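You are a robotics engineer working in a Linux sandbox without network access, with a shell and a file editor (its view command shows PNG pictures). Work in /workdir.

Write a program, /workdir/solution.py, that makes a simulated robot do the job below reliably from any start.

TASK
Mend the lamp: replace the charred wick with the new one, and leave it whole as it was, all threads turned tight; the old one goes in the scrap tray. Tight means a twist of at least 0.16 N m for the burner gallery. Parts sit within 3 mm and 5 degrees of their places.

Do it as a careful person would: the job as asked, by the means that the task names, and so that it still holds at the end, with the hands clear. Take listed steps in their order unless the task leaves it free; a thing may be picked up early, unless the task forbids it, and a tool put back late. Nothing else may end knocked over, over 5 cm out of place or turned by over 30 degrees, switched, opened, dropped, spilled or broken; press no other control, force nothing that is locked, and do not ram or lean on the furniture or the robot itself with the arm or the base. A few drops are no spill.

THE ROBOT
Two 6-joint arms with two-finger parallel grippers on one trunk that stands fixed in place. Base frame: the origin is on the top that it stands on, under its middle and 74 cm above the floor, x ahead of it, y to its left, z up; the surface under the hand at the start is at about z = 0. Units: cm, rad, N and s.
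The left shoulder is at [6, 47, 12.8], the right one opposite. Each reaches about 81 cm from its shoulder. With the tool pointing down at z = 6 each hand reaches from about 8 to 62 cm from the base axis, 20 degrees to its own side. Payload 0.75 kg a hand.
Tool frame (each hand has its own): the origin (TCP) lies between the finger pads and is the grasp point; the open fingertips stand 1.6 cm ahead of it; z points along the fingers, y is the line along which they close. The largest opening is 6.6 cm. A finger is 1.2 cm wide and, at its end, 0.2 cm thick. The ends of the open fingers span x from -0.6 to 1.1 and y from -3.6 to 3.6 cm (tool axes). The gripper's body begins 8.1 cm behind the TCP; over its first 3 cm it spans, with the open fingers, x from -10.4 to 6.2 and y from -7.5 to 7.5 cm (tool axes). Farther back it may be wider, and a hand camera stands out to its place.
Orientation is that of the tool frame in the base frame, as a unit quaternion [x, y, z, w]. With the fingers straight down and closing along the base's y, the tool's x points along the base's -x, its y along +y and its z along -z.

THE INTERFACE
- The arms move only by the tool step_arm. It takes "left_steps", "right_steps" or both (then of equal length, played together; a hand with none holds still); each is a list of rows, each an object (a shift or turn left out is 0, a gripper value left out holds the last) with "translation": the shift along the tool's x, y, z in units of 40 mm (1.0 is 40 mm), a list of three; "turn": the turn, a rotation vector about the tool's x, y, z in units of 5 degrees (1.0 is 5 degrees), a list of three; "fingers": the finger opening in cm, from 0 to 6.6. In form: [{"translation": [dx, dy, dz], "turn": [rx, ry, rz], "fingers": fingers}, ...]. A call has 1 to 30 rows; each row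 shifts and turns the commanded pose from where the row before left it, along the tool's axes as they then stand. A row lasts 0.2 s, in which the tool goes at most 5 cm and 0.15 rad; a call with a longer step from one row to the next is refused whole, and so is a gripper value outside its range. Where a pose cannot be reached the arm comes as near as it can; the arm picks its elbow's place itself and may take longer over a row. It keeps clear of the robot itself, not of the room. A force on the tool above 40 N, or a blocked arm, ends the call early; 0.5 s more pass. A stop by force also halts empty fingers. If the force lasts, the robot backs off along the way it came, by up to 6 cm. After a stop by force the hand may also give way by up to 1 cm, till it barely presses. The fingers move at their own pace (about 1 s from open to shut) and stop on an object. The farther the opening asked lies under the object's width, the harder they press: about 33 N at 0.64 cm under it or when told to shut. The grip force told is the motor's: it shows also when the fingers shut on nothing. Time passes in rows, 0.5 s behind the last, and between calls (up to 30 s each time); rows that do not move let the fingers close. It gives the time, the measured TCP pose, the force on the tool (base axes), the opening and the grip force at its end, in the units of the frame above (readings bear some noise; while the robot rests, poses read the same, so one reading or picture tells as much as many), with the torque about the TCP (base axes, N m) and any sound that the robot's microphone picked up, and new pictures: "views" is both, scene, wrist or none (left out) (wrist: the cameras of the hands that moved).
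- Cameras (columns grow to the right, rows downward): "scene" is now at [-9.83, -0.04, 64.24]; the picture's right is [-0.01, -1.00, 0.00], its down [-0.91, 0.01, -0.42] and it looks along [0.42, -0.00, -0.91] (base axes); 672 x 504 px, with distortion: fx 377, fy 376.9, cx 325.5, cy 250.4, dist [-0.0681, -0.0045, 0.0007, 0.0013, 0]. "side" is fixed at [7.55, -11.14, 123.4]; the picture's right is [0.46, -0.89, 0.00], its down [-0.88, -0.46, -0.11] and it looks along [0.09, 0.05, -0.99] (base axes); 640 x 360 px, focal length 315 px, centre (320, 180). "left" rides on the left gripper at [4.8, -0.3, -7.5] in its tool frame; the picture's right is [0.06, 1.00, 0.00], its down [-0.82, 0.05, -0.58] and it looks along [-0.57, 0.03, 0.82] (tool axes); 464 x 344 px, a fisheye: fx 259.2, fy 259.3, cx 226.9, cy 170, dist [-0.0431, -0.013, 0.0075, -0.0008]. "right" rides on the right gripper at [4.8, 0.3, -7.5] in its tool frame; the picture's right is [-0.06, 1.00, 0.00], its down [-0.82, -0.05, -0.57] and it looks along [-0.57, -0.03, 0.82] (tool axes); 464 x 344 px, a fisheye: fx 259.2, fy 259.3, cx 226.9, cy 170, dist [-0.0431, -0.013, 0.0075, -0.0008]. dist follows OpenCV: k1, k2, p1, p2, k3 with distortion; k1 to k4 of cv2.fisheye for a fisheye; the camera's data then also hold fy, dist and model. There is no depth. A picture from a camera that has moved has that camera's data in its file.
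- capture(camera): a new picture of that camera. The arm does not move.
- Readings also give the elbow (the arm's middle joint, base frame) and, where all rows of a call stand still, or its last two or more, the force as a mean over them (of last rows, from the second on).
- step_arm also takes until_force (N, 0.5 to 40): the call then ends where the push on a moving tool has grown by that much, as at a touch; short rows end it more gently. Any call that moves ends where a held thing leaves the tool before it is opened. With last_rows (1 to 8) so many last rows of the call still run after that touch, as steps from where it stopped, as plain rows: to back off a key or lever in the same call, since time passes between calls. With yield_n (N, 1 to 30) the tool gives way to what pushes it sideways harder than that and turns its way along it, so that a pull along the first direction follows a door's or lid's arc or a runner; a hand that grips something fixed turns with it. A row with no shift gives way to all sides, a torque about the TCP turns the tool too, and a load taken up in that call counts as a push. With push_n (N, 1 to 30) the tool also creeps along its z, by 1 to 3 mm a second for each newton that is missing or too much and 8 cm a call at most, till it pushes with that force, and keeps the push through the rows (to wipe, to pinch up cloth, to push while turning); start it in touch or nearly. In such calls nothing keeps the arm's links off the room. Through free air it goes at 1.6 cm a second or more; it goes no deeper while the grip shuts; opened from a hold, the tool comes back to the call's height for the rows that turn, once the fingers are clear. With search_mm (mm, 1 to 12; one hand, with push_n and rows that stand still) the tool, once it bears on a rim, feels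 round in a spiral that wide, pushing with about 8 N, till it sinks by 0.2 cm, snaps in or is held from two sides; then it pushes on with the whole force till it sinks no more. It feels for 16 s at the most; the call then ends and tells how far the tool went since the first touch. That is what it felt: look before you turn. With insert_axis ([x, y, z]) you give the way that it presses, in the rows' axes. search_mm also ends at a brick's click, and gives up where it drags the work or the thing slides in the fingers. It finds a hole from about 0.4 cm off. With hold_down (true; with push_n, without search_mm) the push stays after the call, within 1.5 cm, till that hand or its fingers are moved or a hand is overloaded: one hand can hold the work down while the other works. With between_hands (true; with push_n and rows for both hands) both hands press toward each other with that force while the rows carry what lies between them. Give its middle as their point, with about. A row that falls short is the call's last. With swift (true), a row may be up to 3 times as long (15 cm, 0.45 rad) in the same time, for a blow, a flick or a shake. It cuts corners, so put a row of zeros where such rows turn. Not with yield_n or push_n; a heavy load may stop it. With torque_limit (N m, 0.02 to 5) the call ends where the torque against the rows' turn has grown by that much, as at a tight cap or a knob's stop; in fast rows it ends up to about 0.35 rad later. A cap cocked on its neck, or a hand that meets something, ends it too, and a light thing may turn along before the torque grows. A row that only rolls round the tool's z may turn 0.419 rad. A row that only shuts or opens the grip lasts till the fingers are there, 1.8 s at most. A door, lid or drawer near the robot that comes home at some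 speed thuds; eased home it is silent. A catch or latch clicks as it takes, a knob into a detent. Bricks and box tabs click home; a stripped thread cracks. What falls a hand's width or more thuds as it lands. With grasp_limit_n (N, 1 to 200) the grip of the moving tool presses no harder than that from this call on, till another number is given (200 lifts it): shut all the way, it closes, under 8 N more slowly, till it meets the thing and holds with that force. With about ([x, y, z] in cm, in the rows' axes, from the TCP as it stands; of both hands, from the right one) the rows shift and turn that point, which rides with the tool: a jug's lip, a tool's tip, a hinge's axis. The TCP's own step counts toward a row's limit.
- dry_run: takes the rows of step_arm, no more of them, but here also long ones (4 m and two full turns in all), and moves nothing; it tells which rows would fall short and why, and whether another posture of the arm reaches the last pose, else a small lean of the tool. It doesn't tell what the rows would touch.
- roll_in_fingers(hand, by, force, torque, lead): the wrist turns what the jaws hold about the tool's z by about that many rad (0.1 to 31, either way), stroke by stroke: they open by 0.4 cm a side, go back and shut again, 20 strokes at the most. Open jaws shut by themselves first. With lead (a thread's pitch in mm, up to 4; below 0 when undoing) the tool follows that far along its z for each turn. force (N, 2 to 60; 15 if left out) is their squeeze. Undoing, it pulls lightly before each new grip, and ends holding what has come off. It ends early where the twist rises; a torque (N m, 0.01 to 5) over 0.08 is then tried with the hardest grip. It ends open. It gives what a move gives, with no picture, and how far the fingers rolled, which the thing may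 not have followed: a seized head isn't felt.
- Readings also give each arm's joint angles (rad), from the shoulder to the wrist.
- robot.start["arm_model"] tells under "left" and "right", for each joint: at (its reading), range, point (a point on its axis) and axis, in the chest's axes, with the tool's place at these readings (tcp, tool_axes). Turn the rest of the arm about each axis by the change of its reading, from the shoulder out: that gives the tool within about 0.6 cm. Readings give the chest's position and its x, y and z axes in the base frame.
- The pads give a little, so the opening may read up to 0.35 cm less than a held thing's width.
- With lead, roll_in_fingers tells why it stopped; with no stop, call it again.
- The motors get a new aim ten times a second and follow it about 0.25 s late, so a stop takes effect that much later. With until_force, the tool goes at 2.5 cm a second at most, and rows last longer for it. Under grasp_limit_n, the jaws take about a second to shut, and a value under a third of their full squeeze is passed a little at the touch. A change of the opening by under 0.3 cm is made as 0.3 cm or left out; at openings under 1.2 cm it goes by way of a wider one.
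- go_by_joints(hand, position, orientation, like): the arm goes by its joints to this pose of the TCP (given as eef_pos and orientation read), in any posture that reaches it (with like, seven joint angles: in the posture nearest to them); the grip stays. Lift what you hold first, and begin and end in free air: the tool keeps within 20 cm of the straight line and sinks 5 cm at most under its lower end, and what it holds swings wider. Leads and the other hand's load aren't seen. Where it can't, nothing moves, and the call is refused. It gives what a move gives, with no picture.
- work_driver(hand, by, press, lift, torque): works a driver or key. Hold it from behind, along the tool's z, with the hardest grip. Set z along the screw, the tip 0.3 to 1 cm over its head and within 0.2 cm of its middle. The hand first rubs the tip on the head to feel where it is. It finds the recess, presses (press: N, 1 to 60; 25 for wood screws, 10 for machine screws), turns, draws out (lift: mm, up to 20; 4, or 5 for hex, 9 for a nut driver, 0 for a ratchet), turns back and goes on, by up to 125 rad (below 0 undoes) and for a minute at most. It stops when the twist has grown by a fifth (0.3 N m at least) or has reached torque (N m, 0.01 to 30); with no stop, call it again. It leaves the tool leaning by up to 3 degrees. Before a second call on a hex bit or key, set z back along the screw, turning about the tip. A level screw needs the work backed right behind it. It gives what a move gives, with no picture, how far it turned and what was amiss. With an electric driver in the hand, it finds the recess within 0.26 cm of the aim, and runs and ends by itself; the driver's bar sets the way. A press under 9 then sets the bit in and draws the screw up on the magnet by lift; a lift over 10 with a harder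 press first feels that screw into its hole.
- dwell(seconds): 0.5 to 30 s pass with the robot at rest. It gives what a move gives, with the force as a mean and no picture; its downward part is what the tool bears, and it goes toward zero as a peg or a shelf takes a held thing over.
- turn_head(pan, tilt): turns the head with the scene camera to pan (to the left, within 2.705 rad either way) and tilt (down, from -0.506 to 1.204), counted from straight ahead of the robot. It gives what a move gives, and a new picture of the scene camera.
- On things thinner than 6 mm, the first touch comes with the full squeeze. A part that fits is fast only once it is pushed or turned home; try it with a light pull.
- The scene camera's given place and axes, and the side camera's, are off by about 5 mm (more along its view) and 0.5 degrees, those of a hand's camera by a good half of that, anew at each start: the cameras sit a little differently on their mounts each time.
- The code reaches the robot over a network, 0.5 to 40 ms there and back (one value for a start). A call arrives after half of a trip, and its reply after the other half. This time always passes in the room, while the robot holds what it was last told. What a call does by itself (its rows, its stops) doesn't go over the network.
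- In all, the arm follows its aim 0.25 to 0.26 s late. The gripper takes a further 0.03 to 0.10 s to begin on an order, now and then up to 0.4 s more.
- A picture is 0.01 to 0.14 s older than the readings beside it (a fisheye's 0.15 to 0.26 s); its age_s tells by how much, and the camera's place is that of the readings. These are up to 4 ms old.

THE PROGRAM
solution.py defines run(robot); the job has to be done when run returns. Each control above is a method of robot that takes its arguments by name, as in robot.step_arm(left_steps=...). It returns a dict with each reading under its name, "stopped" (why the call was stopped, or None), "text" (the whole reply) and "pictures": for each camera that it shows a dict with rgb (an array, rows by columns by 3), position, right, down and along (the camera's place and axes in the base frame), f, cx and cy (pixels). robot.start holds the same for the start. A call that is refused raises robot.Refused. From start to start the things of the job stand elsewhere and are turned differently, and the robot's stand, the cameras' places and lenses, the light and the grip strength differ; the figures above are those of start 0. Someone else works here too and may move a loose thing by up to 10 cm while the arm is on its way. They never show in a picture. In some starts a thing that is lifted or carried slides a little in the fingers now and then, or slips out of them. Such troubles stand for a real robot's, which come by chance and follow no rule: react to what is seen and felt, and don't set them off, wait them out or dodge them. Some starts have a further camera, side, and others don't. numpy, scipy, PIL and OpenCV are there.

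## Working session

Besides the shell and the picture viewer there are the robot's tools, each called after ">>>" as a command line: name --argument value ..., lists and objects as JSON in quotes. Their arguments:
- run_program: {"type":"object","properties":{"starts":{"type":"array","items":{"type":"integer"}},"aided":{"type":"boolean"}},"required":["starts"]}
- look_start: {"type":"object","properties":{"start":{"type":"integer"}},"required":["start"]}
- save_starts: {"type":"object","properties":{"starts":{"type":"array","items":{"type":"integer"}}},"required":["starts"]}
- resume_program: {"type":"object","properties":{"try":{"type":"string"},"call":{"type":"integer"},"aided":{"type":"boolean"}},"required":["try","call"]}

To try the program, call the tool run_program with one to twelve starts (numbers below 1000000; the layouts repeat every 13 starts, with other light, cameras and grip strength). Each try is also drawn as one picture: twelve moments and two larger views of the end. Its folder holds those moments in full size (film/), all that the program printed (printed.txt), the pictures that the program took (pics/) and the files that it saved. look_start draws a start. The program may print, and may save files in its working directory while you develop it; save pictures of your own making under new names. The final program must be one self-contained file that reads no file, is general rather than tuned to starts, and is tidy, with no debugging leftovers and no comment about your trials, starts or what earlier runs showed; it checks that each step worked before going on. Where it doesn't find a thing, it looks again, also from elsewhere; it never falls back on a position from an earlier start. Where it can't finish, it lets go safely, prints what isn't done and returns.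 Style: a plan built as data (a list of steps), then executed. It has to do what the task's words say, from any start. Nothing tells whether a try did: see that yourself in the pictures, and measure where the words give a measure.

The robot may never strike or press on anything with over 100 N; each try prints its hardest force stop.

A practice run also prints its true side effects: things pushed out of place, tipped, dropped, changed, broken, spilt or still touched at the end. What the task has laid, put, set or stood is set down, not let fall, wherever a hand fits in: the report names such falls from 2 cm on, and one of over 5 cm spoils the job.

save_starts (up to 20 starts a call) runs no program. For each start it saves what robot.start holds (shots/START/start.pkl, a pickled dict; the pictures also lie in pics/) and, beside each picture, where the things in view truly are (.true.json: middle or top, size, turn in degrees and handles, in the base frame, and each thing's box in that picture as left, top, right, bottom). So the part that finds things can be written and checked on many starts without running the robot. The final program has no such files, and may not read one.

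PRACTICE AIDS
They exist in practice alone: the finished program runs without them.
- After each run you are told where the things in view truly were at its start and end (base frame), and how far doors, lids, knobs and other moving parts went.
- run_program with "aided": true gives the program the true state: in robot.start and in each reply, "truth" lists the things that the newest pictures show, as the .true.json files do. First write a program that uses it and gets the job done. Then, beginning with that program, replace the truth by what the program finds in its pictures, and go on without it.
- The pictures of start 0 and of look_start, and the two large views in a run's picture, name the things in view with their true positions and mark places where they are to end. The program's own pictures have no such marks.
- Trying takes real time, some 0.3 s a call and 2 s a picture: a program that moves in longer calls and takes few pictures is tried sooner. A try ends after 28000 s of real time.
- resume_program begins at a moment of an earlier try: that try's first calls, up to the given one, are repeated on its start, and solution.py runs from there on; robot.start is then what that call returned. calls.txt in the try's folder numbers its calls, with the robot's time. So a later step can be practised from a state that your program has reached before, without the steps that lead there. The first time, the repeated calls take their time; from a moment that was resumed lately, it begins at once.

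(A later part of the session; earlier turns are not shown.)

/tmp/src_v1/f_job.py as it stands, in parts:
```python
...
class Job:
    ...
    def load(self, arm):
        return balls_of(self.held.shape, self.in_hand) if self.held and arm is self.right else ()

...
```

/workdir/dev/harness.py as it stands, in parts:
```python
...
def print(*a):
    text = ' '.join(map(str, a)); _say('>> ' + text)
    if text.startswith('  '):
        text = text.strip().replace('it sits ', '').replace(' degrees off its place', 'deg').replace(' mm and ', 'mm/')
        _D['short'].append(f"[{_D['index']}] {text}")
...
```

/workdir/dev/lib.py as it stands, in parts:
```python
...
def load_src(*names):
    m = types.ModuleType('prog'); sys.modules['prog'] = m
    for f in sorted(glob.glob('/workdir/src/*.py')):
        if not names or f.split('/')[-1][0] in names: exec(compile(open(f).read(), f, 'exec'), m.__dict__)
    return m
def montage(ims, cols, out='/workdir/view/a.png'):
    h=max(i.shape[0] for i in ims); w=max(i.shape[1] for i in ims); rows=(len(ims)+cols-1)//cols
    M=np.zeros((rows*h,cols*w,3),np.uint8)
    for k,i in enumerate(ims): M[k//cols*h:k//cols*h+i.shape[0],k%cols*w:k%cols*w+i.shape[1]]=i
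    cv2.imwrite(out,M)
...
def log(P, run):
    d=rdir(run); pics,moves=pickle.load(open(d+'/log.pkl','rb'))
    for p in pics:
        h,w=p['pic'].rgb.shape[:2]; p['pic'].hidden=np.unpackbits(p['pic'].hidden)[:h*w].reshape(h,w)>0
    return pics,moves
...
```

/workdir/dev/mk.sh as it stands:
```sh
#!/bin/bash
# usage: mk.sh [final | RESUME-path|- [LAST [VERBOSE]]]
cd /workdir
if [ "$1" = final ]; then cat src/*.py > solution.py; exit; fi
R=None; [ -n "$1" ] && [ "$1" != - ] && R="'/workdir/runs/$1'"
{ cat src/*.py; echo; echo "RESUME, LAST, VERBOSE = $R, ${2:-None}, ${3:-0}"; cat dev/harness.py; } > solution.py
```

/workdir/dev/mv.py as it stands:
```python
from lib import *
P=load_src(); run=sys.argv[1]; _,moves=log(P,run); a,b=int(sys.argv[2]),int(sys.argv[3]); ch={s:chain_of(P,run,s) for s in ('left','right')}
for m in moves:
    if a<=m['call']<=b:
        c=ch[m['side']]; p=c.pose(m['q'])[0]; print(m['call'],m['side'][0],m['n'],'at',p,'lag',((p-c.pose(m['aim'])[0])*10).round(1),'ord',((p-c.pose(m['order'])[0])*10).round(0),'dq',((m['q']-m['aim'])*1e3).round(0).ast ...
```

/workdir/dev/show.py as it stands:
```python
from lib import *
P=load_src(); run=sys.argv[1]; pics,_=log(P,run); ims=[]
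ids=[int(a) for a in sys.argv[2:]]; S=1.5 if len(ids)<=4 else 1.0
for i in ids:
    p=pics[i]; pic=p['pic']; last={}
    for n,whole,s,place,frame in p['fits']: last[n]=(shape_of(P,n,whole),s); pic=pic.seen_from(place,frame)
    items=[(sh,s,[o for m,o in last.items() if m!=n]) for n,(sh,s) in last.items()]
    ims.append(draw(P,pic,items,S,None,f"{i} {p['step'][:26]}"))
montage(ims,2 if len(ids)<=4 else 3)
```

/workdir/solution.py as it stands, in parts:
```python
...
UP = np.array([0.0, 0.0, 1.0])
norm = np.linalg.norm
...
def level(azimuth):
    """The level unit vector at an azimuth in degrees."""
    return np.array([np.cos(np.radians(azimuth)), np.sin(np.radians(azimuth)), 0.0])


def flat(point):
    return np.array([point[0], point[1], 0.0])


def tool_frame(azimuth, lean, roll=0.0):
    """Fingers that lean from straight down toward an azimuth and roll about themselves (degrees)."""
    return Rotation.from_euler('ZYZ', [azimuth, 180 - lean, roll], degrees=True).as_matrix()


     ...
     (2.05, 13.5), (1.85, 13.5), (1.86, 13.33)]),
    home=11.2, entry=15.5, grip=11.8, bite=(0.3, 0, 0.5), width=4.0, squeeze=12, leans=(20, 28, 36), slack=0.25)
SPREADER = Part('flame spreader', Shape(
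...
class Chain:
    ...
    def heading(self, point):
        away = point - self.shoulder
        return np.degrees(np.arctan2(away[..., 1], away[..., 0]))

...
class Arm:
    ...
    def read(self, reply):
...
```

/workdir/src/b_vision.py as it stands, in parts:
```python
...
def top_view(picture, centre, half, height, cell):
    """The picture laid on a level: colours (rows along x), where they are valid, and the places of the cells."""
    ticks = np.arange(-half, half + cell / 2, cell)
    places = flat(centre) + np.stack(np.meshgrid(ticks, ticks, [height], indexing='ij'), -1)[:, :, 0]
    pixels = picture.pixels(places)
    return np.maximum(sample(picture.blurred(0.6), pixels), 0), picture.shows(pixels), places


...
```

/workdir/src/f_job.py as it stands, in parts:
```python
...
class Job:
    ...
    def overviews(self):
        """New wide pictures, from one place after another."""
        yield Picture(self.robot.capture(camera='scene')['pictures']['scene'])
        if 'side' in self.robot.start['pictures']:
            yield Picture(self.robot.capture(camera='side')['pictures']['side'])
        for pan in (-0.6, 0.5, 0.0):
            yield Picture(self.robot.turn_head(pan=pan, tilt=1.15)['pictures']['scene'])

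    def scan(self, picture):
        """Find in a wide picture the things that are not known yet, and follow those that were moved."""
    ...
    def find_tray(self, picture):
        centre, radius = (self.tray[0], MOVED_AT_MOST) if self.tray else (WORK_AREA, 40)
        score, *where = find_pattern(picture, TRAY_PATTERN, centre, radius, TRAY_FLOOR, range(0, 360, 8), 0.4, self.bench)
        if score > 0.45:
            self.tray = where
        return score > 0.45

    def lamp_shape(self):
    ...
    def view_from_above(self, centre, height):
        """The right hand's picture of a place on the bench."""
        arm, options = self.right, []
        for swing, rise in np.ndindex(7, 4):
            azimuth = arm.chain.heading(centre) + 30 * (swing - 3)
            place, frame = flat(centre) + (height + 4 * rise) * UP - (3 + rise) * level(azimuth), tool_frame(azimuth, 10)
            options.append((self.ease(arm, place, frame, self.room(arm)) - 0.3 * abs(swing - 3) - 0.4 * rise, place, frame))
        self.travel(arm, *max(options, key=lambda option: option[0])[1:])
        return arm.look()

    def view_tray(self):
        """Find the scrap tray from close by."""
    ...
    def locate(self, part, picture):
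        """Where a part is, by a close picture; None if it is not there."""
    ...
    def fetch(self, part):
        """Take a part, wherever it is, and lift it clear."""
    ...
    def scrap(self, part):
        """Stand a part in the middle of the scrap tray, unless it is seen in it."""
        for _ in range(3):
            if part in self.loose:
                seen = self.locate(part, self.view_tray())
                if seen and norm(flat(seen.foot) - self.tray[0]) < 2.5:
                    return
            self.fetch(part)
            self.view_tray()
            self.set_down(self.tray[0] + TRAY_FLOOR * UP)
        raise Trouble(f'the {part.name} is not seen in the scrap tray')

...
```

View /workdir/runs/037_start7/film.png

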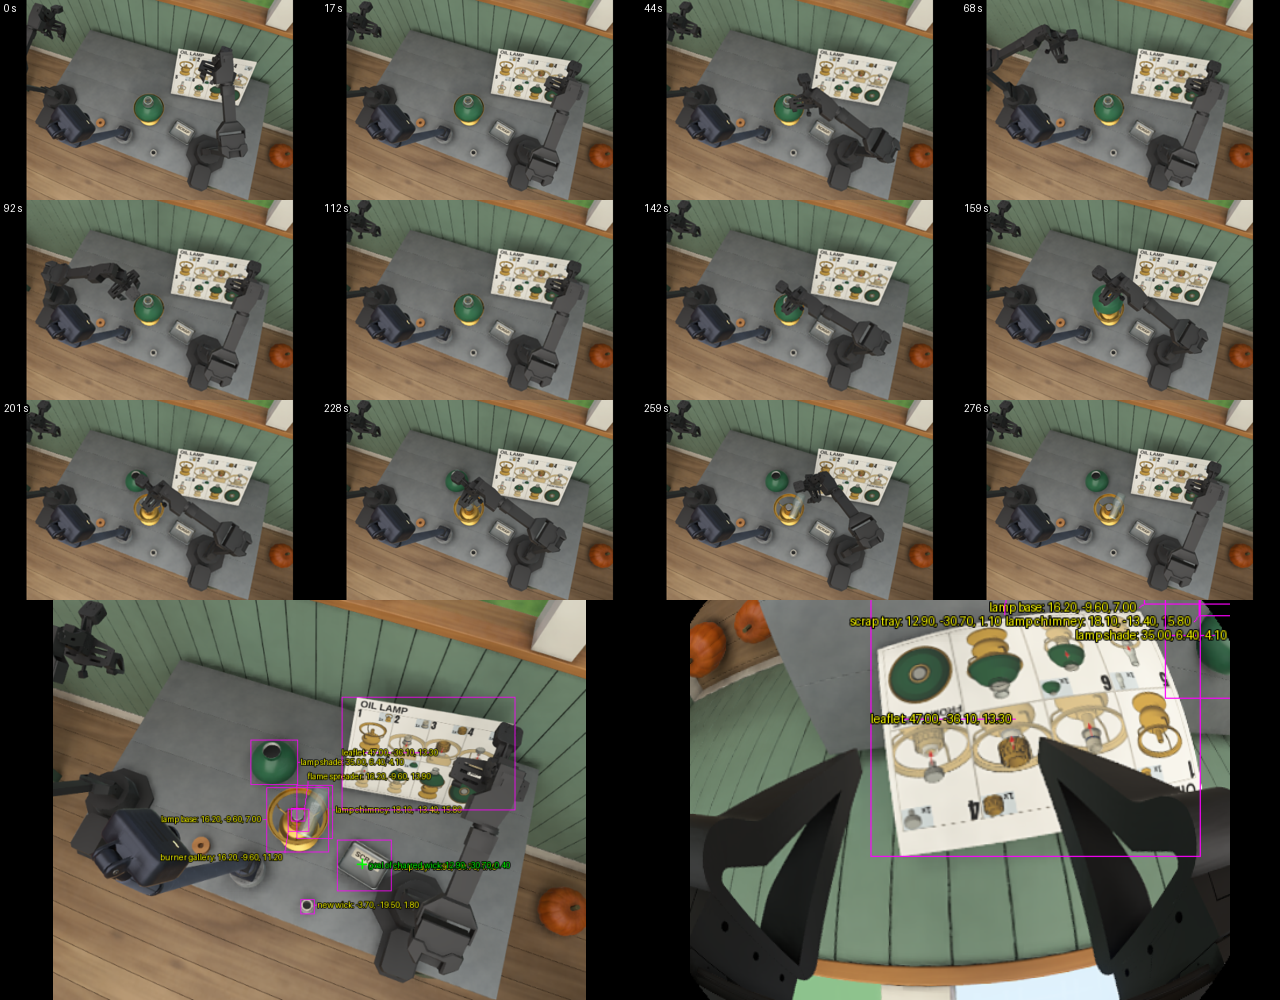

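```bash
cd /workdir/dev && python mv.py 37/7 100 118 | cut -c1-200; sed -n '105,112p' ../runs/037_start7/calls.txt | cut -c1-400; ls ../runs/037_start7 ../runs/037_start7/film; python show.py 37/7 17 18 19 20
```

```text
100 r 3 at [16.5  -9.67 25.49] lag [ 0.5 -0.3 -2.6] ord [ 2. -3. -7.] dq [ 0  1  7 -4 -6  2] F [-0.5 -6.8 -6.3] T [ 0.13 -0.02  0.07]
101 r 1 at [16.42 -9.62 25.72] lag [-0.3  0.2 -0.3] ord [ 1. -2. -9.] dq [ 1  0  0 -1 -1  2] F [-0.2 -1.9 -4.1] T [ 0.12 -0.04  0.04]
102 r 4 at [16.37 -9.78 27.4 ] lag [-0.7 -1.3 -2.9] ord [-1. -3. -9.] dq [ 0 -4 13  2 -6  1] F [-2.7 -6.2 -6.8] T [ 0.12 -0.1  -0.1 ]
103 r 1 at [16.44 -9.6  27.7 ] lag [-0.   0.5  0.1] ord [ 1. -3. -7.] dq [ 0  1 -1  1 -1  1] F [-1.1 -8.4 -7.1] T [ 0.12 -0.03  0.13]
104 r 4 at [16.31 -9.84 29.68] lag [-1.3 -1.8  0.4] ord [-0. -4. -6.] dq [-1 -3  0  6  8 -1] F [-2.1 -8.2 -7.4] T [ 0.12 -0.04 -0.12]
105 r 1 at [16.33 -9.74 29.56] lag [-1.1 -0.8 -0.8] ord [ 1. -4. -5.] dq [-1  0  2  6  4  0] F [-1.8 -6.8 -5.3] T [-0.15  0.11 -0.04]
109 r 1 at [ 23.34 -15.49  31.94] lag [-2.3  2.8  1.8] ord [-2.  1. -5.] dq [-2  1 -5 20 -3 -6] F [-1.9 -2.1 -5.5] T [0.02 0.02 0.02]
110 r 1 at [ 23.13 -15.19  32.27] lag [-2.1  3.   3.3] ord [-2.  1. -4.] dq [ 0 -1 -7 17 -5 -3] F [-1.8 -2.  -4.2] T [-0.12  0.13  0.  ]
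113 r 6 at [ 22.63 -15.92  35.23] lag [-1.1  1.9  6.1] ord [-1.  3. -6.] dq [ -7   2 -19  22   5  -7] F [-0.6  0.8 -5.5] T [ 0.09 -0.11 -0.05]
114 r 2 at [ 22.57 -15.83  35.09] lag [-1.7  2.8  4.7] ord [ 2.  2. -1.] dq [ -2  -4  -7  19 -10  -7] F [5.  5.3 6.4] T [-0.13  0.05  0.14]
115 r 2 at [ 22.55 -15.87  34.7 ] lag [-1.9  2.4  0.8] ord [1. 1. 3.] dq [-2  4 -5 17  1 -7] F [ 0.  -0.4  1.9] T [ 0.11 -0.09 -0.05]
116 r 1 at [ 22.63 -16.07  34.65] lag [-1.1  0.4  0.3] ord [ 2.  2. -2.] dq [-2  2 -4 10  6  0] F [ 2.   1.2 -0.4] T [ 0.13 -0.02  0.1 ]
117 r 3 at [ 21.99 -17.59  38.26] lag [-2.  -2.5  4.1] ord [-1.  0. -3.] dq [ -3  -5 -10   7  14   2] F [-0.   0.4 -5.4] T [ 0.09 -0.09  0.11]
118 r 1 at [ 22.2  -17.38  37.89] lag [ 0.1 -0.4  0.4] ord [ 1. -3.  4.] dq [-2 -2  2  1 -2  1] F [2.2 1.2 4.2] T [0.02 0.05 0.04]
105 226.6 s step_arm
106 227.2 s step_arm
107 227.7 s capture
108 232.4 s step_arm
109 233.5 s step_arm
110 234.6 s step_arm
111 236.1 s step_arm
112 237.0 s step_arm
../runs/037_start7:
calls.txt
detail.txt
film
film.png
log.pkl
pics
printed.txt
solution.py
state_0.pkl
state_1.pkl
state_2.pkl
state_3.pkl
state_4.pkl

../runs/037_start7/film:
00_0s.png
01_17s.png
02_44s.png
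03_68s.png
04_92s.png
05_112s.png
06_142s.png
07_159s.png
08_201s.png
09_228s.png
10_259s.png
11_276s.png
```

View /workdir/view/a.png

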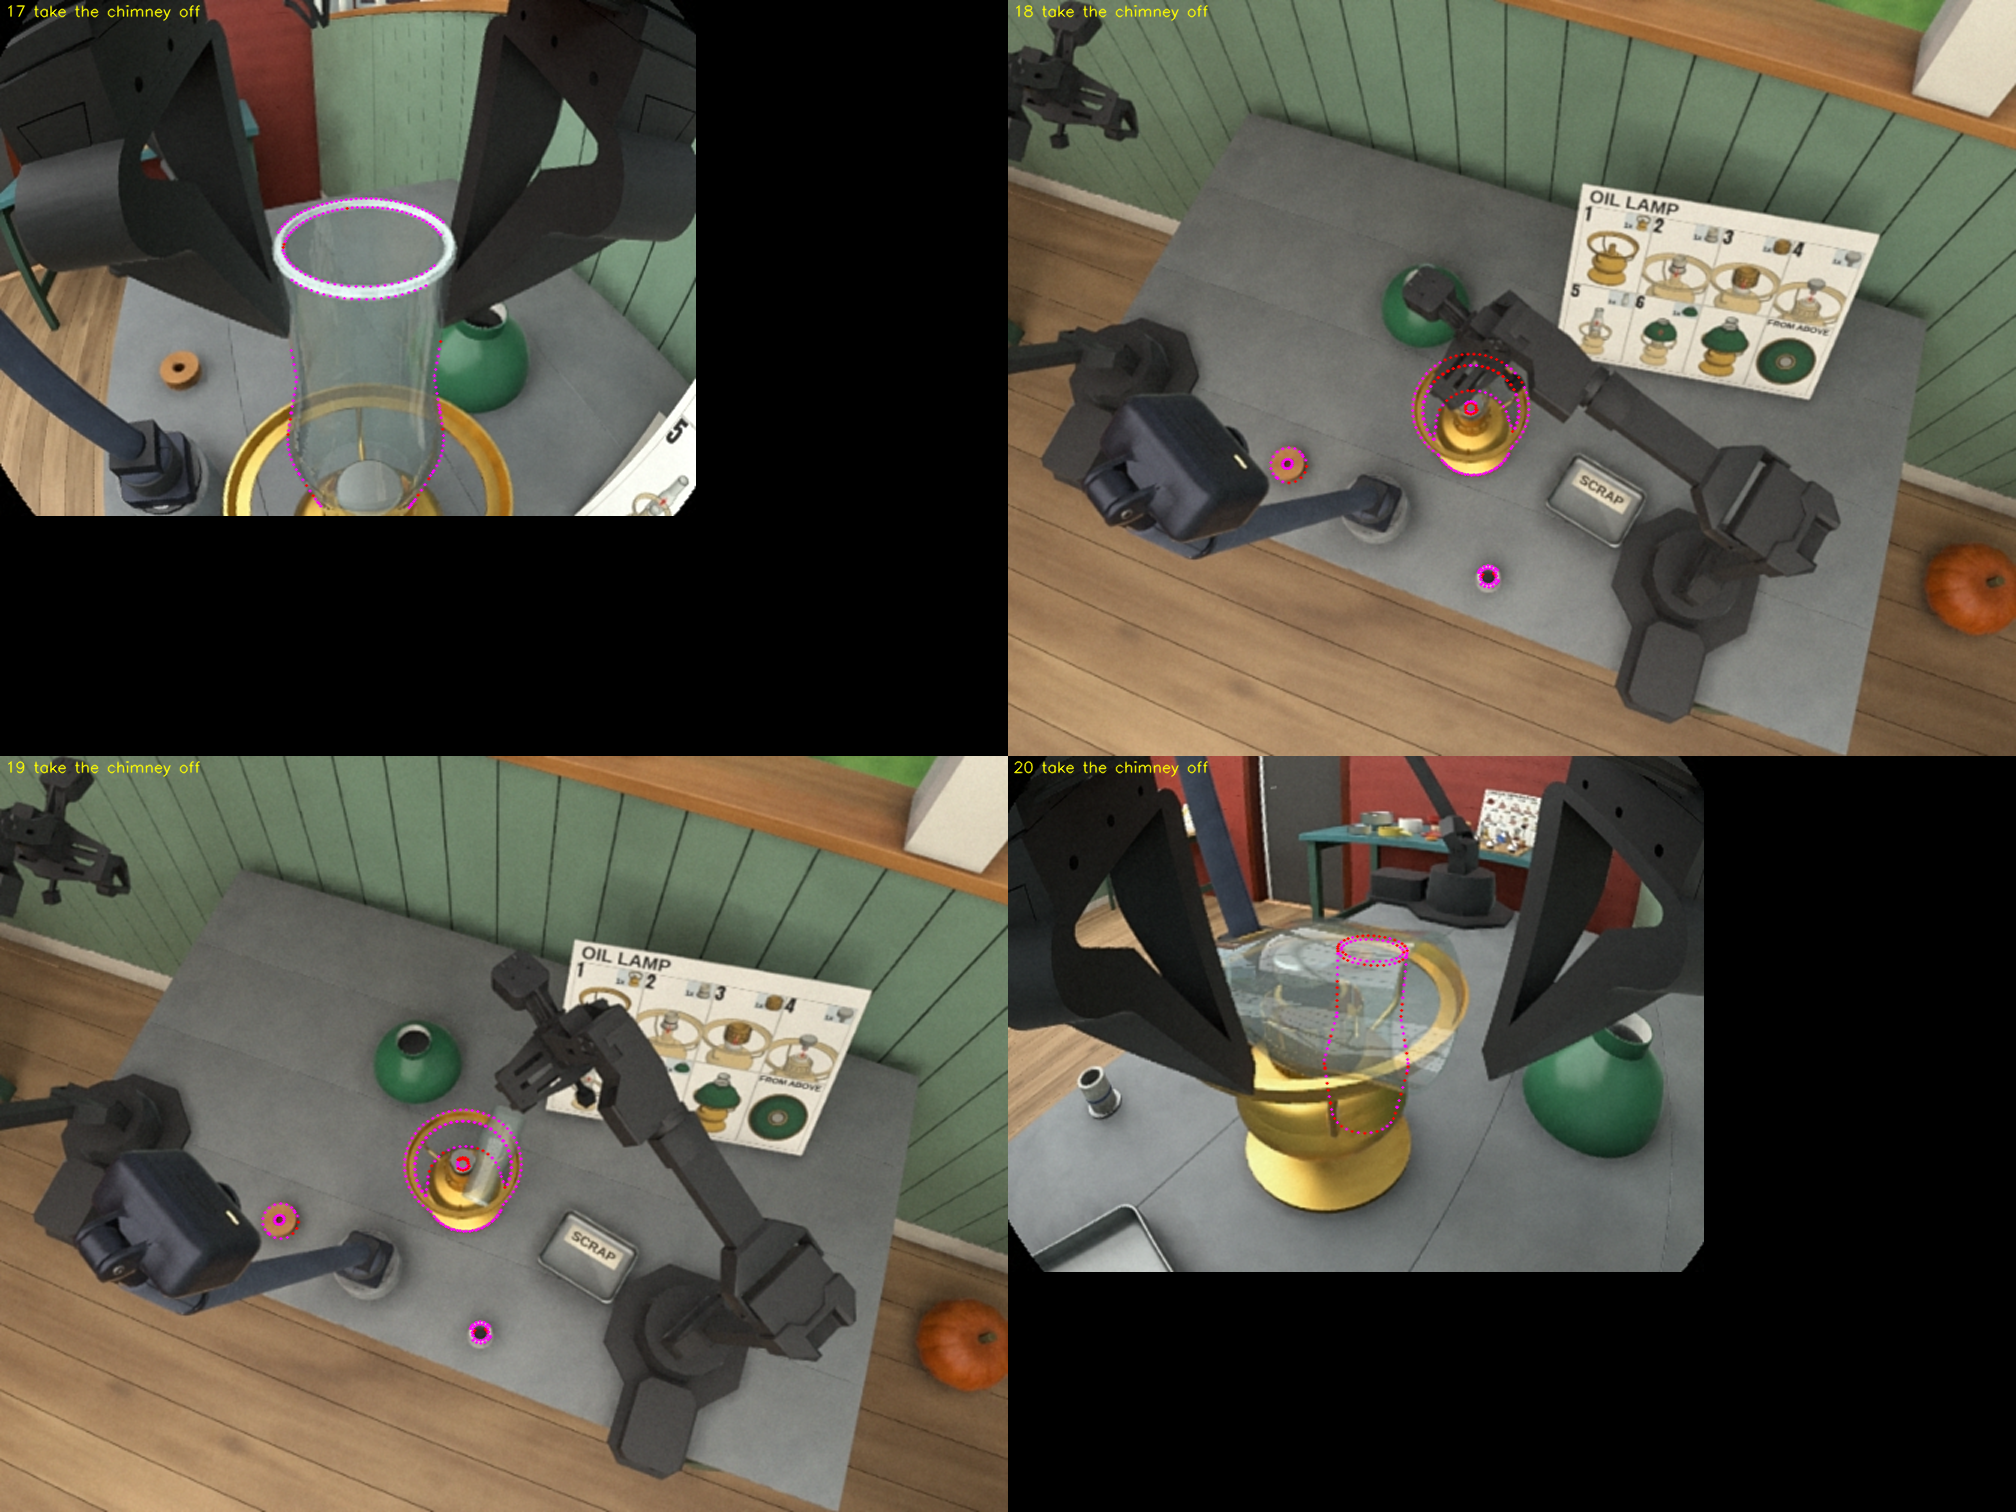

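```bash
cd /workdir/runs && sed -n '/^== 5/,/^== 7/p' 037_start1/detail.txt | grep -v "sight12\|pattern" | cut -c1-200 | head -90; sed -n '/^== 9/,$p' 037_start1/detail.txt | grep "pattern\|travel\|>>" | cut -c1-200 | head -24
```

```text
== 5 at call 124 t=264.3 cpu=32
>> hold the lamp's foot
     [127] left travel [15.75  4.06  5.62] z [ 0.04 -0.86 -0.5 ] q [ 71.  11. 138. -26. -33.  13.] err [ 0.44  0.07 -0.11]
     fit #21 lamp: at [16.7  -6.84  7.04] moved [0.41 0.11 0.17] tilt [-0.07  0.24] n=417 share=0.87 | err [-0.4   0.06  0.04] true tilt 0
     [131] left move [16.37 -0.07  4.4 ] err [ 0.63 -0.71 -0.39] mm F [ 2.14 -2.42 -3.2 ]
     [132] left move [16.48 -2.23  3.35] err [0.74 0.51 0.76] mm F [-0.59  8.02  3.5 ]
     [138] left feel (-0.6, 0.8) past -0.03 off [ 0.58 -0.8   0.  ] mm F [-2.32 10.77  7.8 ] w 6.61
     [139] left press -11.0 at [16.54 -2.3   2.67] off [ 0.61 -0.69 -0.19] mm turn [-0.48  0.37  0.2 ] F [ 1.14 -3.02 10.8 ] w 6.61
     [140] left press -17.6 at [16.54 -2.21  2.64] off [ 0.57  0.16 -0.26] mm turn [-0.12  0.36  0.22] F [ 1.18 -5.37 16.5 ] w 6.61
     [141] left press -22.0 at [16.52 -2.18  2.62] off [ 0.42  0.45 -0.22] mm turn [-0.2   0.52  0.86] F [ 2.   -6.29 24.92] w 6.61
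== 6 at call 141 t=302.0 cpu=33
>> pull the flame spreader out
     [142] right travel [15.94 -8.31 21.43] z [ 0.06  0.25 -0.97] q [76. -3. 97.  1. 68.  1.] err [-0.05 -0.18  0.38]
     fit #22 lamp: at [16.29 -7.    6.92] moved [ 0.   -0.04  0.05] tilt [0.17 0.65] n=417 share=0.98 | err [-0.81 -0.1  -0.08] true tilt 0
     [146] right move [16.19 -7.4  18.1 ] err [-0.01 -0.63 -0.33] mm F [-0.86 -2.99 -2.1 ]
     [148] right move [16.35 -6.77 15.69] err [ 0.24 -0.07  0.09] mm F [0.83 5.1  2.34]
     [150] right jaws (0, 200) -> 3.38 F [0.66 7.46 4.04]
     [151] right press 0.8 at [16.36 -6.84 15.71] off [ 0.09 -0.11 -0.59] mm turn [-0.08  0.09  0.1 ] F [ 0.78  3.83 -4.79] w 3.38
     [152] right press 1.5 at [16.35 -6.83 15.72] off [-0.  -0.  -1.1] mm turn [-0.01 -0.01  0.09] F [ 0.63  3.88 -8.67] w 3.38
     [153] right press 2.2 at [16.35 -6.84 15.72] off [-0.  -0.1 -1.7] mm turn [-0.01 -0.01  0.09] F [  0.51   2.59 -11.05] w 3.38
     [154] right press 3.0 at [16.35 -6.84 15.72] off [-0.01 -0.1  -2.29] mm turn [-0.08  0.09  0.1 ] F [ -0.39  -1.28 -16.48] w 3.38
     [155] right press 3.8 at [16.35 -6.85 15.72] off [-0.01 -0.2  -2.89] mm turn [-0.08  0.09  0.1 ] F [ -1.87  -2.64 -19.33] w 3.38
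     [156] right press 4.5 at [16.35 -6.85 15.72] off [ 0.03 -0.21 -3.47] mm turn [-0.19 -0.15  0.06] F [  0.53   1.26 -17.81] w 3.38
     [157] right press 5.2 at [16.35 -6.85 15.72] off [ 0.03 -0.2  -4.07] mm turn [-0.19 -0.13 -0.1 ] F [  0.11   0.68 -19.27] w 3.38
     [158] right press 6.0 at [16.35 -6.85 15.72] off [ 0.03 -0.2  -4.67] mm turn [-0.19 -0.13 -0.1 ] F [ -0.31   0.89 -20.19] w 3.38
     [159] t=328.8 step_arm stopped=None heard=pop
     [159] right press 6.8 at [16.4  -6.69 16.78] off [0.47 1.36 5.35] mm turn [ 0.54 -0.32 -0.14] F [-1.38 -2.31 -7.46] w 3.38
     [160] right move [16.35 -6.83 17.26] err [-0.    0.05  0.21] mm F [-0.55  0.56 -5.01]
     [161] right move [16.35 -6.83 18.81] err [ 0.19 -0.11 -0.76] mm F [ 1.7   0.68 -5.48]
     sight0.8 #23 flame spreader: at [16.31 -7.02 16.76] moved [-0.02 -0.09 -0.05] tilt [0.88 4.03] n=88 share=0.95 | err [-0.79 -0.02 -0.14] true tilt 3
     spot [ 30.8  -39.18   0.  ]
     [165] right travel [ 30.85 -39.18   7.15] z [ 0.31  0.1  -0.94] q [ 18. -23. 145.   1.  34.   2.] err [0.23 0.35 0.62]
     sight0.8 #25 flame spreader: at [ 31.06 -38.8    5.74] moved [ 0.01 -0.01 -0.01] tilt [-1.01 -1.07] n=86 share=0.95 | err [-0.54 -0.2  -0.06] true tilt 2
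     [167] right move [ 30.84 -39.18   5.16] err [0.04 0.13 0.61] mm F [0.23 1.35 3.82]
     [176] right feel (-1.0, 2.0) past 0.07 off [ 0.53 -0.47  0.  ] mm F [-0.19 -0.93 10.81] w 3.38
     [179] right jaws (6.6,) -> 6.59 F [-0.15  2.57 -1.21]
     [180] right move [ 30.12 -39.54   5.96] err [-0.41 -0.57  1.81] mm F [-0.13  2.5  -5.85]
     [181] right move [ 29.   -39.91   9.26] err [ 0.91 -0.42  0.33] mm F [ 0.73 -1.49 -5.26]
     sight2.0 #26 flame spreader: at [ 30.86 -39.19   1.72] moved [0.   0.04 0.13] tilt [-0.17 -0.32] n=92 share=0.88 | err [-0.54 -0.19  0.02] true tilt 0
== 7 at call 182 t=364.9 cpu=36
>> put the charred wick in the scrap tray
     [327] right travel [16.11 -7.58 19.7 ] z [ 0.04  0.17 -0.98] q [76.  2. 94.  0. 72.  1.] err [-0.14 -0.12  0.11]
     [340] right travel [ 19.37 -29.58  15.  ] z [ 0.11  0.14 -0.98] q [ 53. -33. 135.   1.  65.   1.] err [0.   0.07 0.34]
     pattern tray 0.34 [ 18.8 -31.6   0. ] 240 | err [-2.8 -4.3] yaw -114.0
     [342] right travel [ 19.37 -29.58  22.  ] z [ 0.11  0.14 -0.98] q [ 53. -35. 123.   1.  79.   1.] err [-0.15  0.02  0.24]
     pattern tray 0.45 [ 20.  -29.2   0. ] 240 | err [-1.6 -1.9] yaw -114.0
     [344] right travel [ 19.37 -29.58  15.  ] z [ 0.11  0.14 -0.98] q [ 53. -32. 135.   1.  65.   1.] err [-0.04  0.1  -0.09]
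     pattern tray 0.32 [ 18.8 -31.6   0. ] 240 | err [-2.8 -4.3] yaw -114.0
>>   the scrap tray is not seen where it stood
     pattern tray 0.63 [ 21.2 -27.2   0. ] 248 | err [-0.4  0.1] yaw -114.0
     [350] right travel [ 19.37 -29.58  15.  ] z [ 0.11  0.14 -0.98] q [ 53. -32. 135.   1.  65.   1.] err [-0.02  0.08 -0.11]
     pattern tray 0.31 [ 18.8 -31.6   0. ] 240 | err [-2.8 -4.3] yaw -114.0
     [352] right travel [ 19.37 -29.58  22.  ] z [ 0.11  0.14 -0.98] q [ 53. -34. 122.   1.  79.   1.] err [-0.15  0.06  0.12]
     pattern tray 0.44 [ 20.  -29.6   0. ] 240 | err [-1.6 -2.3] yaw -114.0
     [354] right travel [ 19.37 -29.58  15.  ] z [ 0.11  0.14 -0.98] q [ 53. -32. 135.   0.  65.   1.] err [ 0.05  0.03 -0.09]
     pattern tray 0.31 [ 18.8 -31.6   0. ] 240 | err [-2.8 -4.3] yaw -114.0
>>   the scrap tray is not seen where it stood
     pattern tray 0.63 [ 21.2 -27.2   0. ] 248 | err [-0.4  0.1] yaw -114.0
     [360] right travel [ 19.37 -29.58  15.  ] z [ 0.11  0.14 -0.98] q [ 53. -32. 135.   1.  65.   1.] err [-0.08  0.01 -0.03]
     pattern tray 0.31 [ 18.8 -31.6   0. ] 240 | err [-2.8 -4.3] yaw -114.0
     [362] right travel [ 19.37 -29.58  22.  ] z [ 0.11  0.14 -0.98] q [ 53. -34. 123.   1.  79.   1.] err [-0.09  0.04  0.09]
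     pattern tray 0.44 [ 20.  -29.6   0. ] 240 | err [-1.6 -2.3] yaw -114.0
     [364] right travel [ 19.37 -29.58  15.  ] z [ 0.11  0.14 -0.98] q [ 53. -32. 135.   0.  65.   1.] err [ 0.09 -0.11 -0.11]
     pattern tray 0.31 [ 12.8 -22.4   0. ] 64 | err [-8.8  4.9] yaw -114.0
```

```bash
cd /workdir/dev && cat > t2.py <<'EOF'
from lib import *
P=load_src(); pics,_=log(P,'37/1'); ids=[i for i,p in enumerate(pics) if 'scrap' in p['step']][:6]; print(ids,[pics[i]['side'] for i in ids])
ims=[]
for i in ids[-4:-2]:
    pic=pics[i]['pic']; t=pics[i]['truth']['scrap tray']; print(t)
    c,v,pl=P.top_view(pic,np.array(t['centre']),12,.4,.05)
    ims+= [np.ascontiguousarray(pic.rgb[::-1,::-1,::-1]), (c*v[...,None]).clip(0,255).astype(np.uint8)[::-1,::-1,::-1]]
montage(ims,2)
EOF
python t2.py
```

```text
[35, 36, 37, 38, 39, 40] ['right', 'right', 'right', 'right', 'right', 'right']
{'name': 'scrap tray', 'centre': [21.6, -27.3, 1.1], 'size': [13.0, 10.0, 2.2], 'yaw': -114.0, 'tilt': 0, 'foot_top_z': [0.0, 2.2]}
{'name': 'scrap tray', 'centre': [21.6, -27.3, 1.1], 'size': [13.0, 10.0, 2.2], 'yaw': -114.0, 'tilt': 0, 'foot_top_z': [0.0, 2.2]}
```

View /workdir/view/a.png

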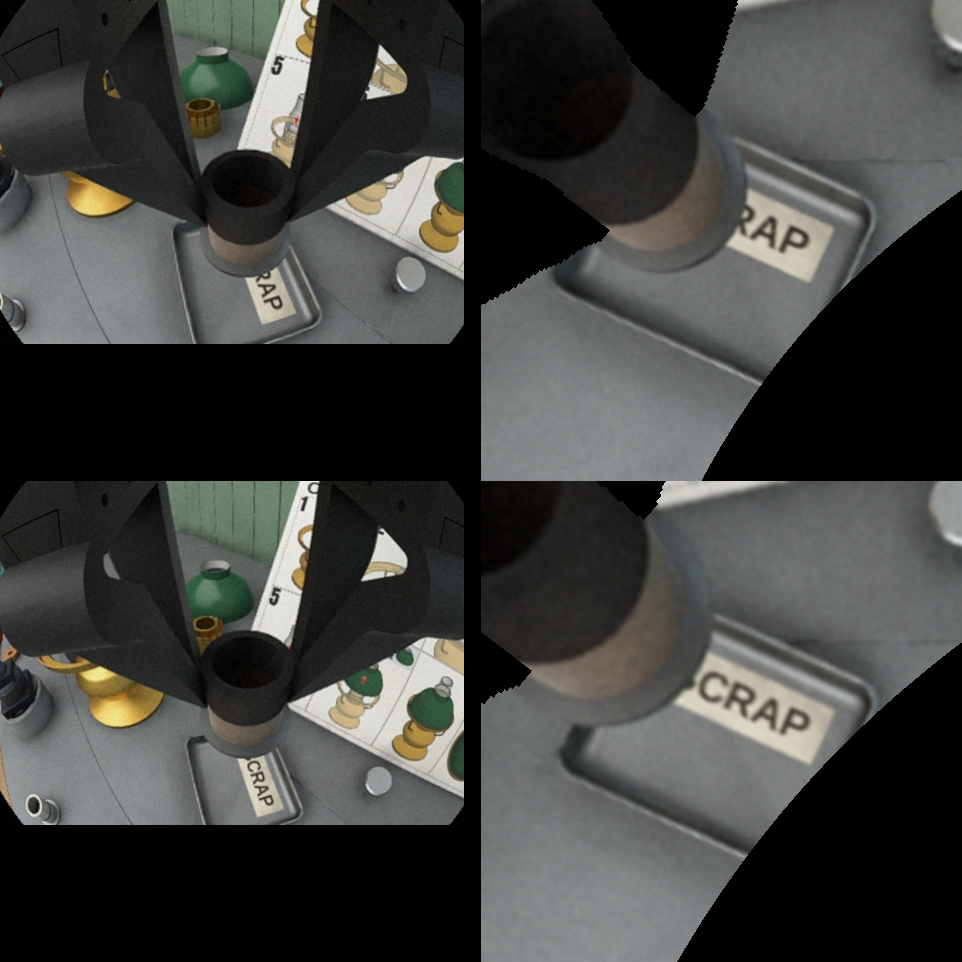

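```bash
cd /workdir && python - <<'EOF'
import re
f='src/f_job.py'; s=open(f).read()
s=s.replace("""            azimuth = arm.chain.heading(centre) + 30 * (swing - 3)
            place, frame = flat(centre) + (height + 4 * rise) * UP - (3 + rise) * level(azimuth), tool_frame(azimuth, 10)
""","""            azimuth, high = arm.chain.heading(centre) + 30 * (swing - 3), height + 4 * rise
            place, frame = flat(centre) + high * UP - (0.55 * high - 2) * level(azimuth), tool_frame(azimuth, 10)
""")
s=s.replace("""            if part in self.loose:
                seen = self.locate(part, self.view_tray())
                if seen and norm(flat(seen.foot) - self.tray[0]) < 2.5:
                    return
            self.fetch(part)
            self.view_tray()
            self.set_down""","""            picture = None if self.held else self.view_tray()
            seen = part in self.loose and self.locate(part, picture)
            if seen and norm(flat(seen.foot) - self.tray[0]) < 2.5:
                return
            self.fetch(part)
            self.scan(next(self.overviews()))
            self.set_down""")
s=s.replace("""        if score > 0.45:
            self.tray = where
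        return score > 0.45
""","""        if score > 0.45 and (picture.fisheye or not self.tray or norm(where[0] - centre) > 2.5):
            self.tray = where
        return score > 0.45
""")
open(f,'w').write(s)
EOF
dev/mk.sh 037_start7/state_4.pkl 5 1; sed -i 's/width=4.0, squeeze=12/width=4.0, squeeze=200/' solution.py
```

```text
(no output)
```

>>> resume_program --try "037_start7" --call 85 --aided true

```text
start 7: the program ran to its end; ended at 303 s after 52 calls; force stops 0; side effects: none; picture: runs/038_start7/film.png
truly, at the start (base frame, cm): lamp base middle [16.2, -9.6, 7.0], turned -75.0 degrees; new wick middle [-3.7, -19.5, 1.8], turned -102.0 degrees; lamp chimney middle [16.2, -9.6, 17.9], turned -75.0 degrees; lamp shade middle [16.2, -9.6, 17.3], turned -75.0 degrees; burner gallery middle [16.2, -9.6, 11.2], turned -75.0 degrees; flame spreader middle [16.2, -9.6, 13.9], turned -75.0 degrees; scrap top [12.9, -30.7, 0.4], turned -102.0 degrees; leaflet middle [47.0, -36.1, 13.3], turned -81.0 degrees; scrap tray middle [12.9, -30.7, 1.1], turned -102.0 degrees
truly, at the end (base frame, cm): lamp base middle [16.2, -9.5, 7.0], turned -75.0 degrees; new wick middle [-3.7, -19.5, 1.8], turned -102.0 degrees; lamp chimney middle [25.0, -23.6, 2.8], turned 76.0 degrees; lamp shade middle [35.0, 6.4, 4.1], turned -88.0 degrees; burner gallery middle [16.2, -9.5, 11.2], turned -75.0 degrees; flame spreader middle [16.2, -9.5, 13.9], turned -75.0 degrees; scrap top [12.9, -30.7, 0.4], turned -102.0 degrees; leaflet middle [47.0, -36.1, 13.3], turned -81.0 degrees; scrap tray middle [12.9, -30.7, 1.1], turned -102.0 degrees
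[4] the right arm was stopped: stopped in row 8 (right hand): the held thing left the tool; the commanded pose is now the measured one | [4] no such method | [4] the hand cannot get at the chimney | [4] the hand cannot get at the chimney
NOT DONE from 4 137 calls 302.6 s, cpu 19
```

```bash
cd /workdir/runs; grep -v "sight12\|pattern\|press" 038_start7/detail.txt | cut -c1-220 | sed -n '8,40p'; tail -40 038_start7/calls.txt | grep -v step_arm; python - <<'EOF'
import pickle
st=pickle.load(open('/workdir/shots/7/start.pkl','rb')); print(st.keys()); print(st['pictures'].keys()); print(st['arm_model']['right']['range']); print(st['text'][:1500])
EOF
```

```text
     [93] right jaws (0, 200) -> 4.07 F [-0.22  1.05  4.01]
     [98] right move [15.91 -9.4  25.45] err [ 0.71 -0.88 -0.06] mm F [-0.47 -6.34 -6.48]
     [100] right move [15.91 -9.4  27.4 ] err [-0.16  1.02 -0.76] mm F [ 2.21  4.59 -0.43]
     [101] right move [15.91 -9.4  29.34] err [-0.26 -0.46 -0.14] mm F [-2.4  -8.   -7.08]
     sight0.8 #1 chimney: at [15.81 -9.52 23.73] moved [ 0.01  0.03 -0.02] tilt [ 0.36 -0.26] n=193 share=0.94 | err [-0.39  0.08 -0.07] true tilt 0
     spot [ 29.68 -40.65   0.  ]
     [104] t=225.9 step_arm stopped=stopped in row 8 (right hand): the held thing left the tool; the commanded pose is now the measured one heard=None
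>>   the right arm was stopped: stopped in row 8 (right hand): the held thing left the tool; the commanded pose is now the measured one
     [108] right jaws (6.6,) -> 6.55 F [-0.77 -1.3  -4.66]
     [111] right move [ 22.41 -16.01  34.37] err [-1.7   1.35  1.14] mm F [ 1.34 -0.52  3.03]
     [112] right move [ 21.91 -17.18  37.63] err [-1.57  0.88  0.81] mm F [-3.62 -5.17 -7.96]
     [115] right travel [ 23.95 -16.54  18.01] z [-0.21  0.27 -0.94] q [ 46.  -5. 104.  21.  75. -88.] err [0.92 0.01 1.68]
     sight2.0 #4 chimney: at [ 22.15 -16.02   6.69] moved [-0.62 -1.03 -0.06] tilt [-0.9  -1.18] n=57 share=0.39 | err [  6.25  -1.02 -11.11] true tilt 77
     [117] t=254.4 step_arm stopped=None heard=thud
     [118] right travel [ 20.25 -27.46  18.45] z [ 0.2   0.28 -0.94] q [ 53. -36. 133.   0.  63.  -5.] err [-0.11  0.12 -0.14]
     sight2.0 #5 chimney: at [ 19.37 -26.77   8.54] moved [-2.02 -0.88  1.35] tilt [-0.1   0.21] n=75 share=0.39 | err [-5.63 -3.17  5.74] true tilt 96
     [120] right travel [ 13.66 -36.5   27.5 ] z [ 0.1   0.14 -0.98] q [ 51. -50. 120.   1.  99.  -6.] err [ 0.09 -0.08  0.02]
     sight16 #6 chimney: at [ 22.27 -30.69   6.73] moved [ 0.88 -4.8  -0.02] tilt [ 1.39 -0.54] n=59 share=0.53 | err [-2.73 -7.09  3.93] true tilt 96
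     [123] right travel [ 30.01 -46.99  36.  ] z [ 0.34  0.   -0.94] q [ -2. -30.  95.   1.  95.  -5.] err [ 0.33 -0.07 -0.63]
     sight30 #7 chimney: at [ 36.1  -24.89   7.91] moved [14.71  1.    1.16] tilt [ 0.01 -0.02] n=47 share=0.64 | err [11.1  -1.29  5.11] true tilt 96
>>   no such method
     [129] right travel [ 20.25 -27.46  18.45] z [ 0.2   0.28 -0.94] q [ 54. -36. 132.  -0.  63.  -4.] err [-0.06  0.18  0.33]
     sight2.0 #9 chimney: at [ 19.67 -26.28   7.95] moved [-1.72 -0.38  0.76] tilt [1.65 1.59] n=75 share=0.42 | err [-5.33 -2.68  5.15] true tilt 96
>>   the hand cannot get at the chimney
>>   the hand cannot get at the chimney
>> put down what is in the hand
>> let go of the lamp's foot
     [135] left travel [30.01 47.01 36.  ] z [ 0.34  0.   -0.94] q [  0. -31.  94.   1.  95.  -3.] err [-0.22 -0.32  0.24]
>> stand clear
     [137] right travel [ 30.01 -46.99  36.  ] z [ 0.34  0.   -0.94] q [ -2. -30.  95.   1.  96.  -6.] err [ 0.2  -0.07 -0.38]
103 221.5 s capture
113 236.2 s capture
124 272.6 s capture
126 275.6 s capture
131 289.7 s capture
133 291.9 s capture
dict_keys(['stopped', 'text', 't', 'left_eef_pos', 'left_orientation', 'left_contact_force', 'left_torque', 'left_gripper_width', 'left_finger_force', 'left_joint angles', 'left_elbow', 'right_eef_pos', 'right_orientation', 'right_contact_force', 'right_torque', 'right_gripper_width', 'right_finger_force', 'right_joint angles', 'right_elbow', 'chest position', 'chest axes', 'pictures', 'arm_model'])
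dict_keys(['scene', 'right', 'left', 'side'])
[[-3.05433, 3.05433], [-1.81514, 1.22173], [0.0, 0.0], [0.03491, 3.10669], [-3.05433, 3.05433], [-1.8326, 2.19911], [-3.05433, 3.05433]]
t: 0.0
left_eef_pos: [30.04, 47.02, 32.42]
left_orientation: [0.002, 1.0, 0.001, -0.007]
left_contact_force: [0.1, -0.2, -0.2]
left_torque: [0.01, 0.02, 0.04]
left_gripper_width: 6.59
left_finger_force: 0.1
left_joint angles: [0.0, -0.333, 0.0, 1.588, -0.002, 1.901, -0.005]
left_elbow: [1.78, 47.0, 43.1]
right_eef_pos: [29.85, -35.46, 36.5]
right_orientation: [0.0, 1.0, -0.003, -0.008]
right_contact_force: [-0.1, -0.7, -0.4]
right_torque: [0.0, 0.0, 0.02]
right_gripper_width: 6.59
right_finger_force: 0.1
right_joint angles: [0.45, -0.201, 0.0, 1.321, 0.002, 2.039, 0.449]
right_elbow: [5.88, -47.1, 43.39]
chest position: [0.01, 0.01, 12.8]
chest axes: [[1.0, 0.0, 0.0], [0.0, 1.0, 0.0], [0.0, 0.0, 1.0]]
```

```bash
cd /workdir && grep -l "turn_head" runs/*/calls.txt | head; cat > solution.py <<'EOF'
def run(robot):
    for name, kw in (('turn_head', dict(pan=0.3, tilt=1.1)), ('turn_head', dict(pan=0.0, tilt=1.1)), ('dwell', dict(seconds=0.5)), ('capture', dict(camera='side')), ('capture', dict(camera='left'))):
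        try:
            r = getattr(robot, name)(**kw)
            print(name, list(r.get('pictures', {})), r['text'][:150])
        except Exception as e:
            print(name, type(e), e)
EOF
```

```text
runs/002_start0/calls.txt
```

>>> run_program --starts '[7]' --aided true

```text
start 7: the program ran to its end; ended at 1 s after 5 calls; force stops 0; side effects: none; picture: runs/039_start7/film.png
truly, at the start (base frame, cm): lamp base middle [16.2, -9.6, 7.0], turned -75.0 degrees; new wick middle [-3.7, -19.5, 1.8], turned -102.0 degrees; lamp chimney middle [16.2, -9.6, 17.9], turned -75.0 degrees; lamp shade middle [16.2, -9.6, 17.3], turned -75.0 degrees; burner gallery middle [16.2, -9.6, 11.2], turned -75.0 degrees; flame spreader middle [16.2, -9.6, 13.9], turned -75.0 degrees; scrap top [12.9, -30.7, 0.4], turned -102.0 degrees; leaflet middle [47.0, -36.1, 13.3], turned -81.0 degrees; scrap tray middle [12.9, -30.7, 1.1], turned -102.0 degrees
truly, at the end (base frame, cm): lamp base middle [16.2, -9.6, 7.0], turned -75.0 degrees; new wick middle [-3.7, -19.5, 1.8], turned -102.0 degrees; lamp chimney middle [16.2, -9.6, 17.9], turned -75.0 degrees; lamp shade middle [16.2, -9.6, 17.3], turned -75.0 degrees; burner gallery middle [16.2, -9.6, 11.2], turned -75.0 degrees; flame spreader middle [16.2, -9.6, 13.9], turned -75.0 degrees; scrap top [12.9, -30.7, 0.4], turned -102.0 degrees; leaflet middle [47.0, -36.1, 13.3], turned -81.0 degrees; scrap tray middle [12.9, -30.7, 1.1], turned -102.0 degrees
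turn_head <class '__main__.Refused'> no such method
turn_head <class '__main__.Refused'> no such method
dwell [] t: 1.1
left_eef_pos: [30.08, 47.01, 32.42]
left_orientation: [0.002, 1.0, 0.001, -0.006]
left_contact_force: [1.5, -0.4, 2.3]
left_mean force: [1.76, 
capture ['side'] taken
capture ['left'] taken
```

```bash
cd /workdir && cat runs/002_start0/calls.txt | head; grep -n "turn_head" -B2 -A6 runs/002_start0/solution.py | head -40; cat runs/002_start0/printed.txt | head -20 | cut -c1-300; cat runs/039_start7/calls.txt
```

```text
1 1.0 s step_arm
2 1.9 s step_arm
3 2.9 s step_arm
4 2.9 s dry_run
5 5.0 s step_arm
6 6.2 s step_arm
7 6.2 s dry_run
8 8.0 s step_arm
9 9.1 s step_arm
10 9.2 s dry_run
50-        print(r['t'], r['stopped'], pm-tgt, np.degrees(Rot.from_matrix(Rm@Rt.T).as_rotvec()), r['right_contact_force'])
51-        p, R = tgt, Rt
52:    r = robot.turn_head(pan=-0.7, tilt=0.7); keep('head', r)
53-    print(r['text'])
54-    r = robot.capture(camera='right'); keep('cap', r)
55-    print(r.keys()); print(r['text'])
56-    dump()
['stopped', 'text', 't', 'left_eef_pos', 'left_orientation', 'left_contact_force', 'left_torque', 'left_gripper_width', 'left_finger_force', 'left_joint angles', 'left_elbow', 'right_eef_pos', 'right_orientation', 'right_contact_force', 'right_torque', 'right_gripper_width', 'right_finger_force', 'r
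[{'name': 'lamp base', 'centre': [17.8, -1.2, 7.0], 'size': [16.5, 16.5, 14.0], 'yaw': -109.0, 'tilt': 0, 'foot_top_z': [0.0, 14.0]}, {'name': 'new wick', 'centre': [1.2, -15.1, 1.8], 'size': [3.9, 3.7, 3.6], 'yaw': -102.0, 'tilt': 0, 'foot_top_z': [0.0, 3.6]}, {'name': 'lamp chimney', 'centre': [17
['Refused', 'start']
1.0 [28.24, -21.29, 30.87] [-0.003, 1.0, -0.006, -0.007]
1.9 [28.25, -21.3, 30.87] [-0.002, 1.0, -0.006, -0.007]
2.9 [28.25, -21.3, 30.87] [-0.002, 1.0, -0.006, -0.007]
t: 2.9
left_eef_pos: [39.64, 46.91, 30.39]
left_orientation: [0.001, 1.0, 0.001, -0.011]
left_contact_force: [-3.5, -0.9, -1.3]
left_mean force: [-3.7, 0.04, -3.0]
left_torque: [0.02, -0.14, -0.01]
left_gripper_width: 6.6
left_finger_force: 0.2
left_joint angles: [0.003, -0.031, 0.0, 1.353, -0.002, 1.841, 0.002]
left_elbow: [10.99, 47.01, 43.01]
right_eef_pos: [28.25, -21.3, 30.87]
right_orientation: [-0.002, 1.0, -0.006, -0.007]
right_contact_force: [-1.0, 0.8, -0.7]
right_mean force: [-0.72, 0.7, -0.17]
1 1.1 s dwell
2 1.1 s capture
3 1.1 s capture
```

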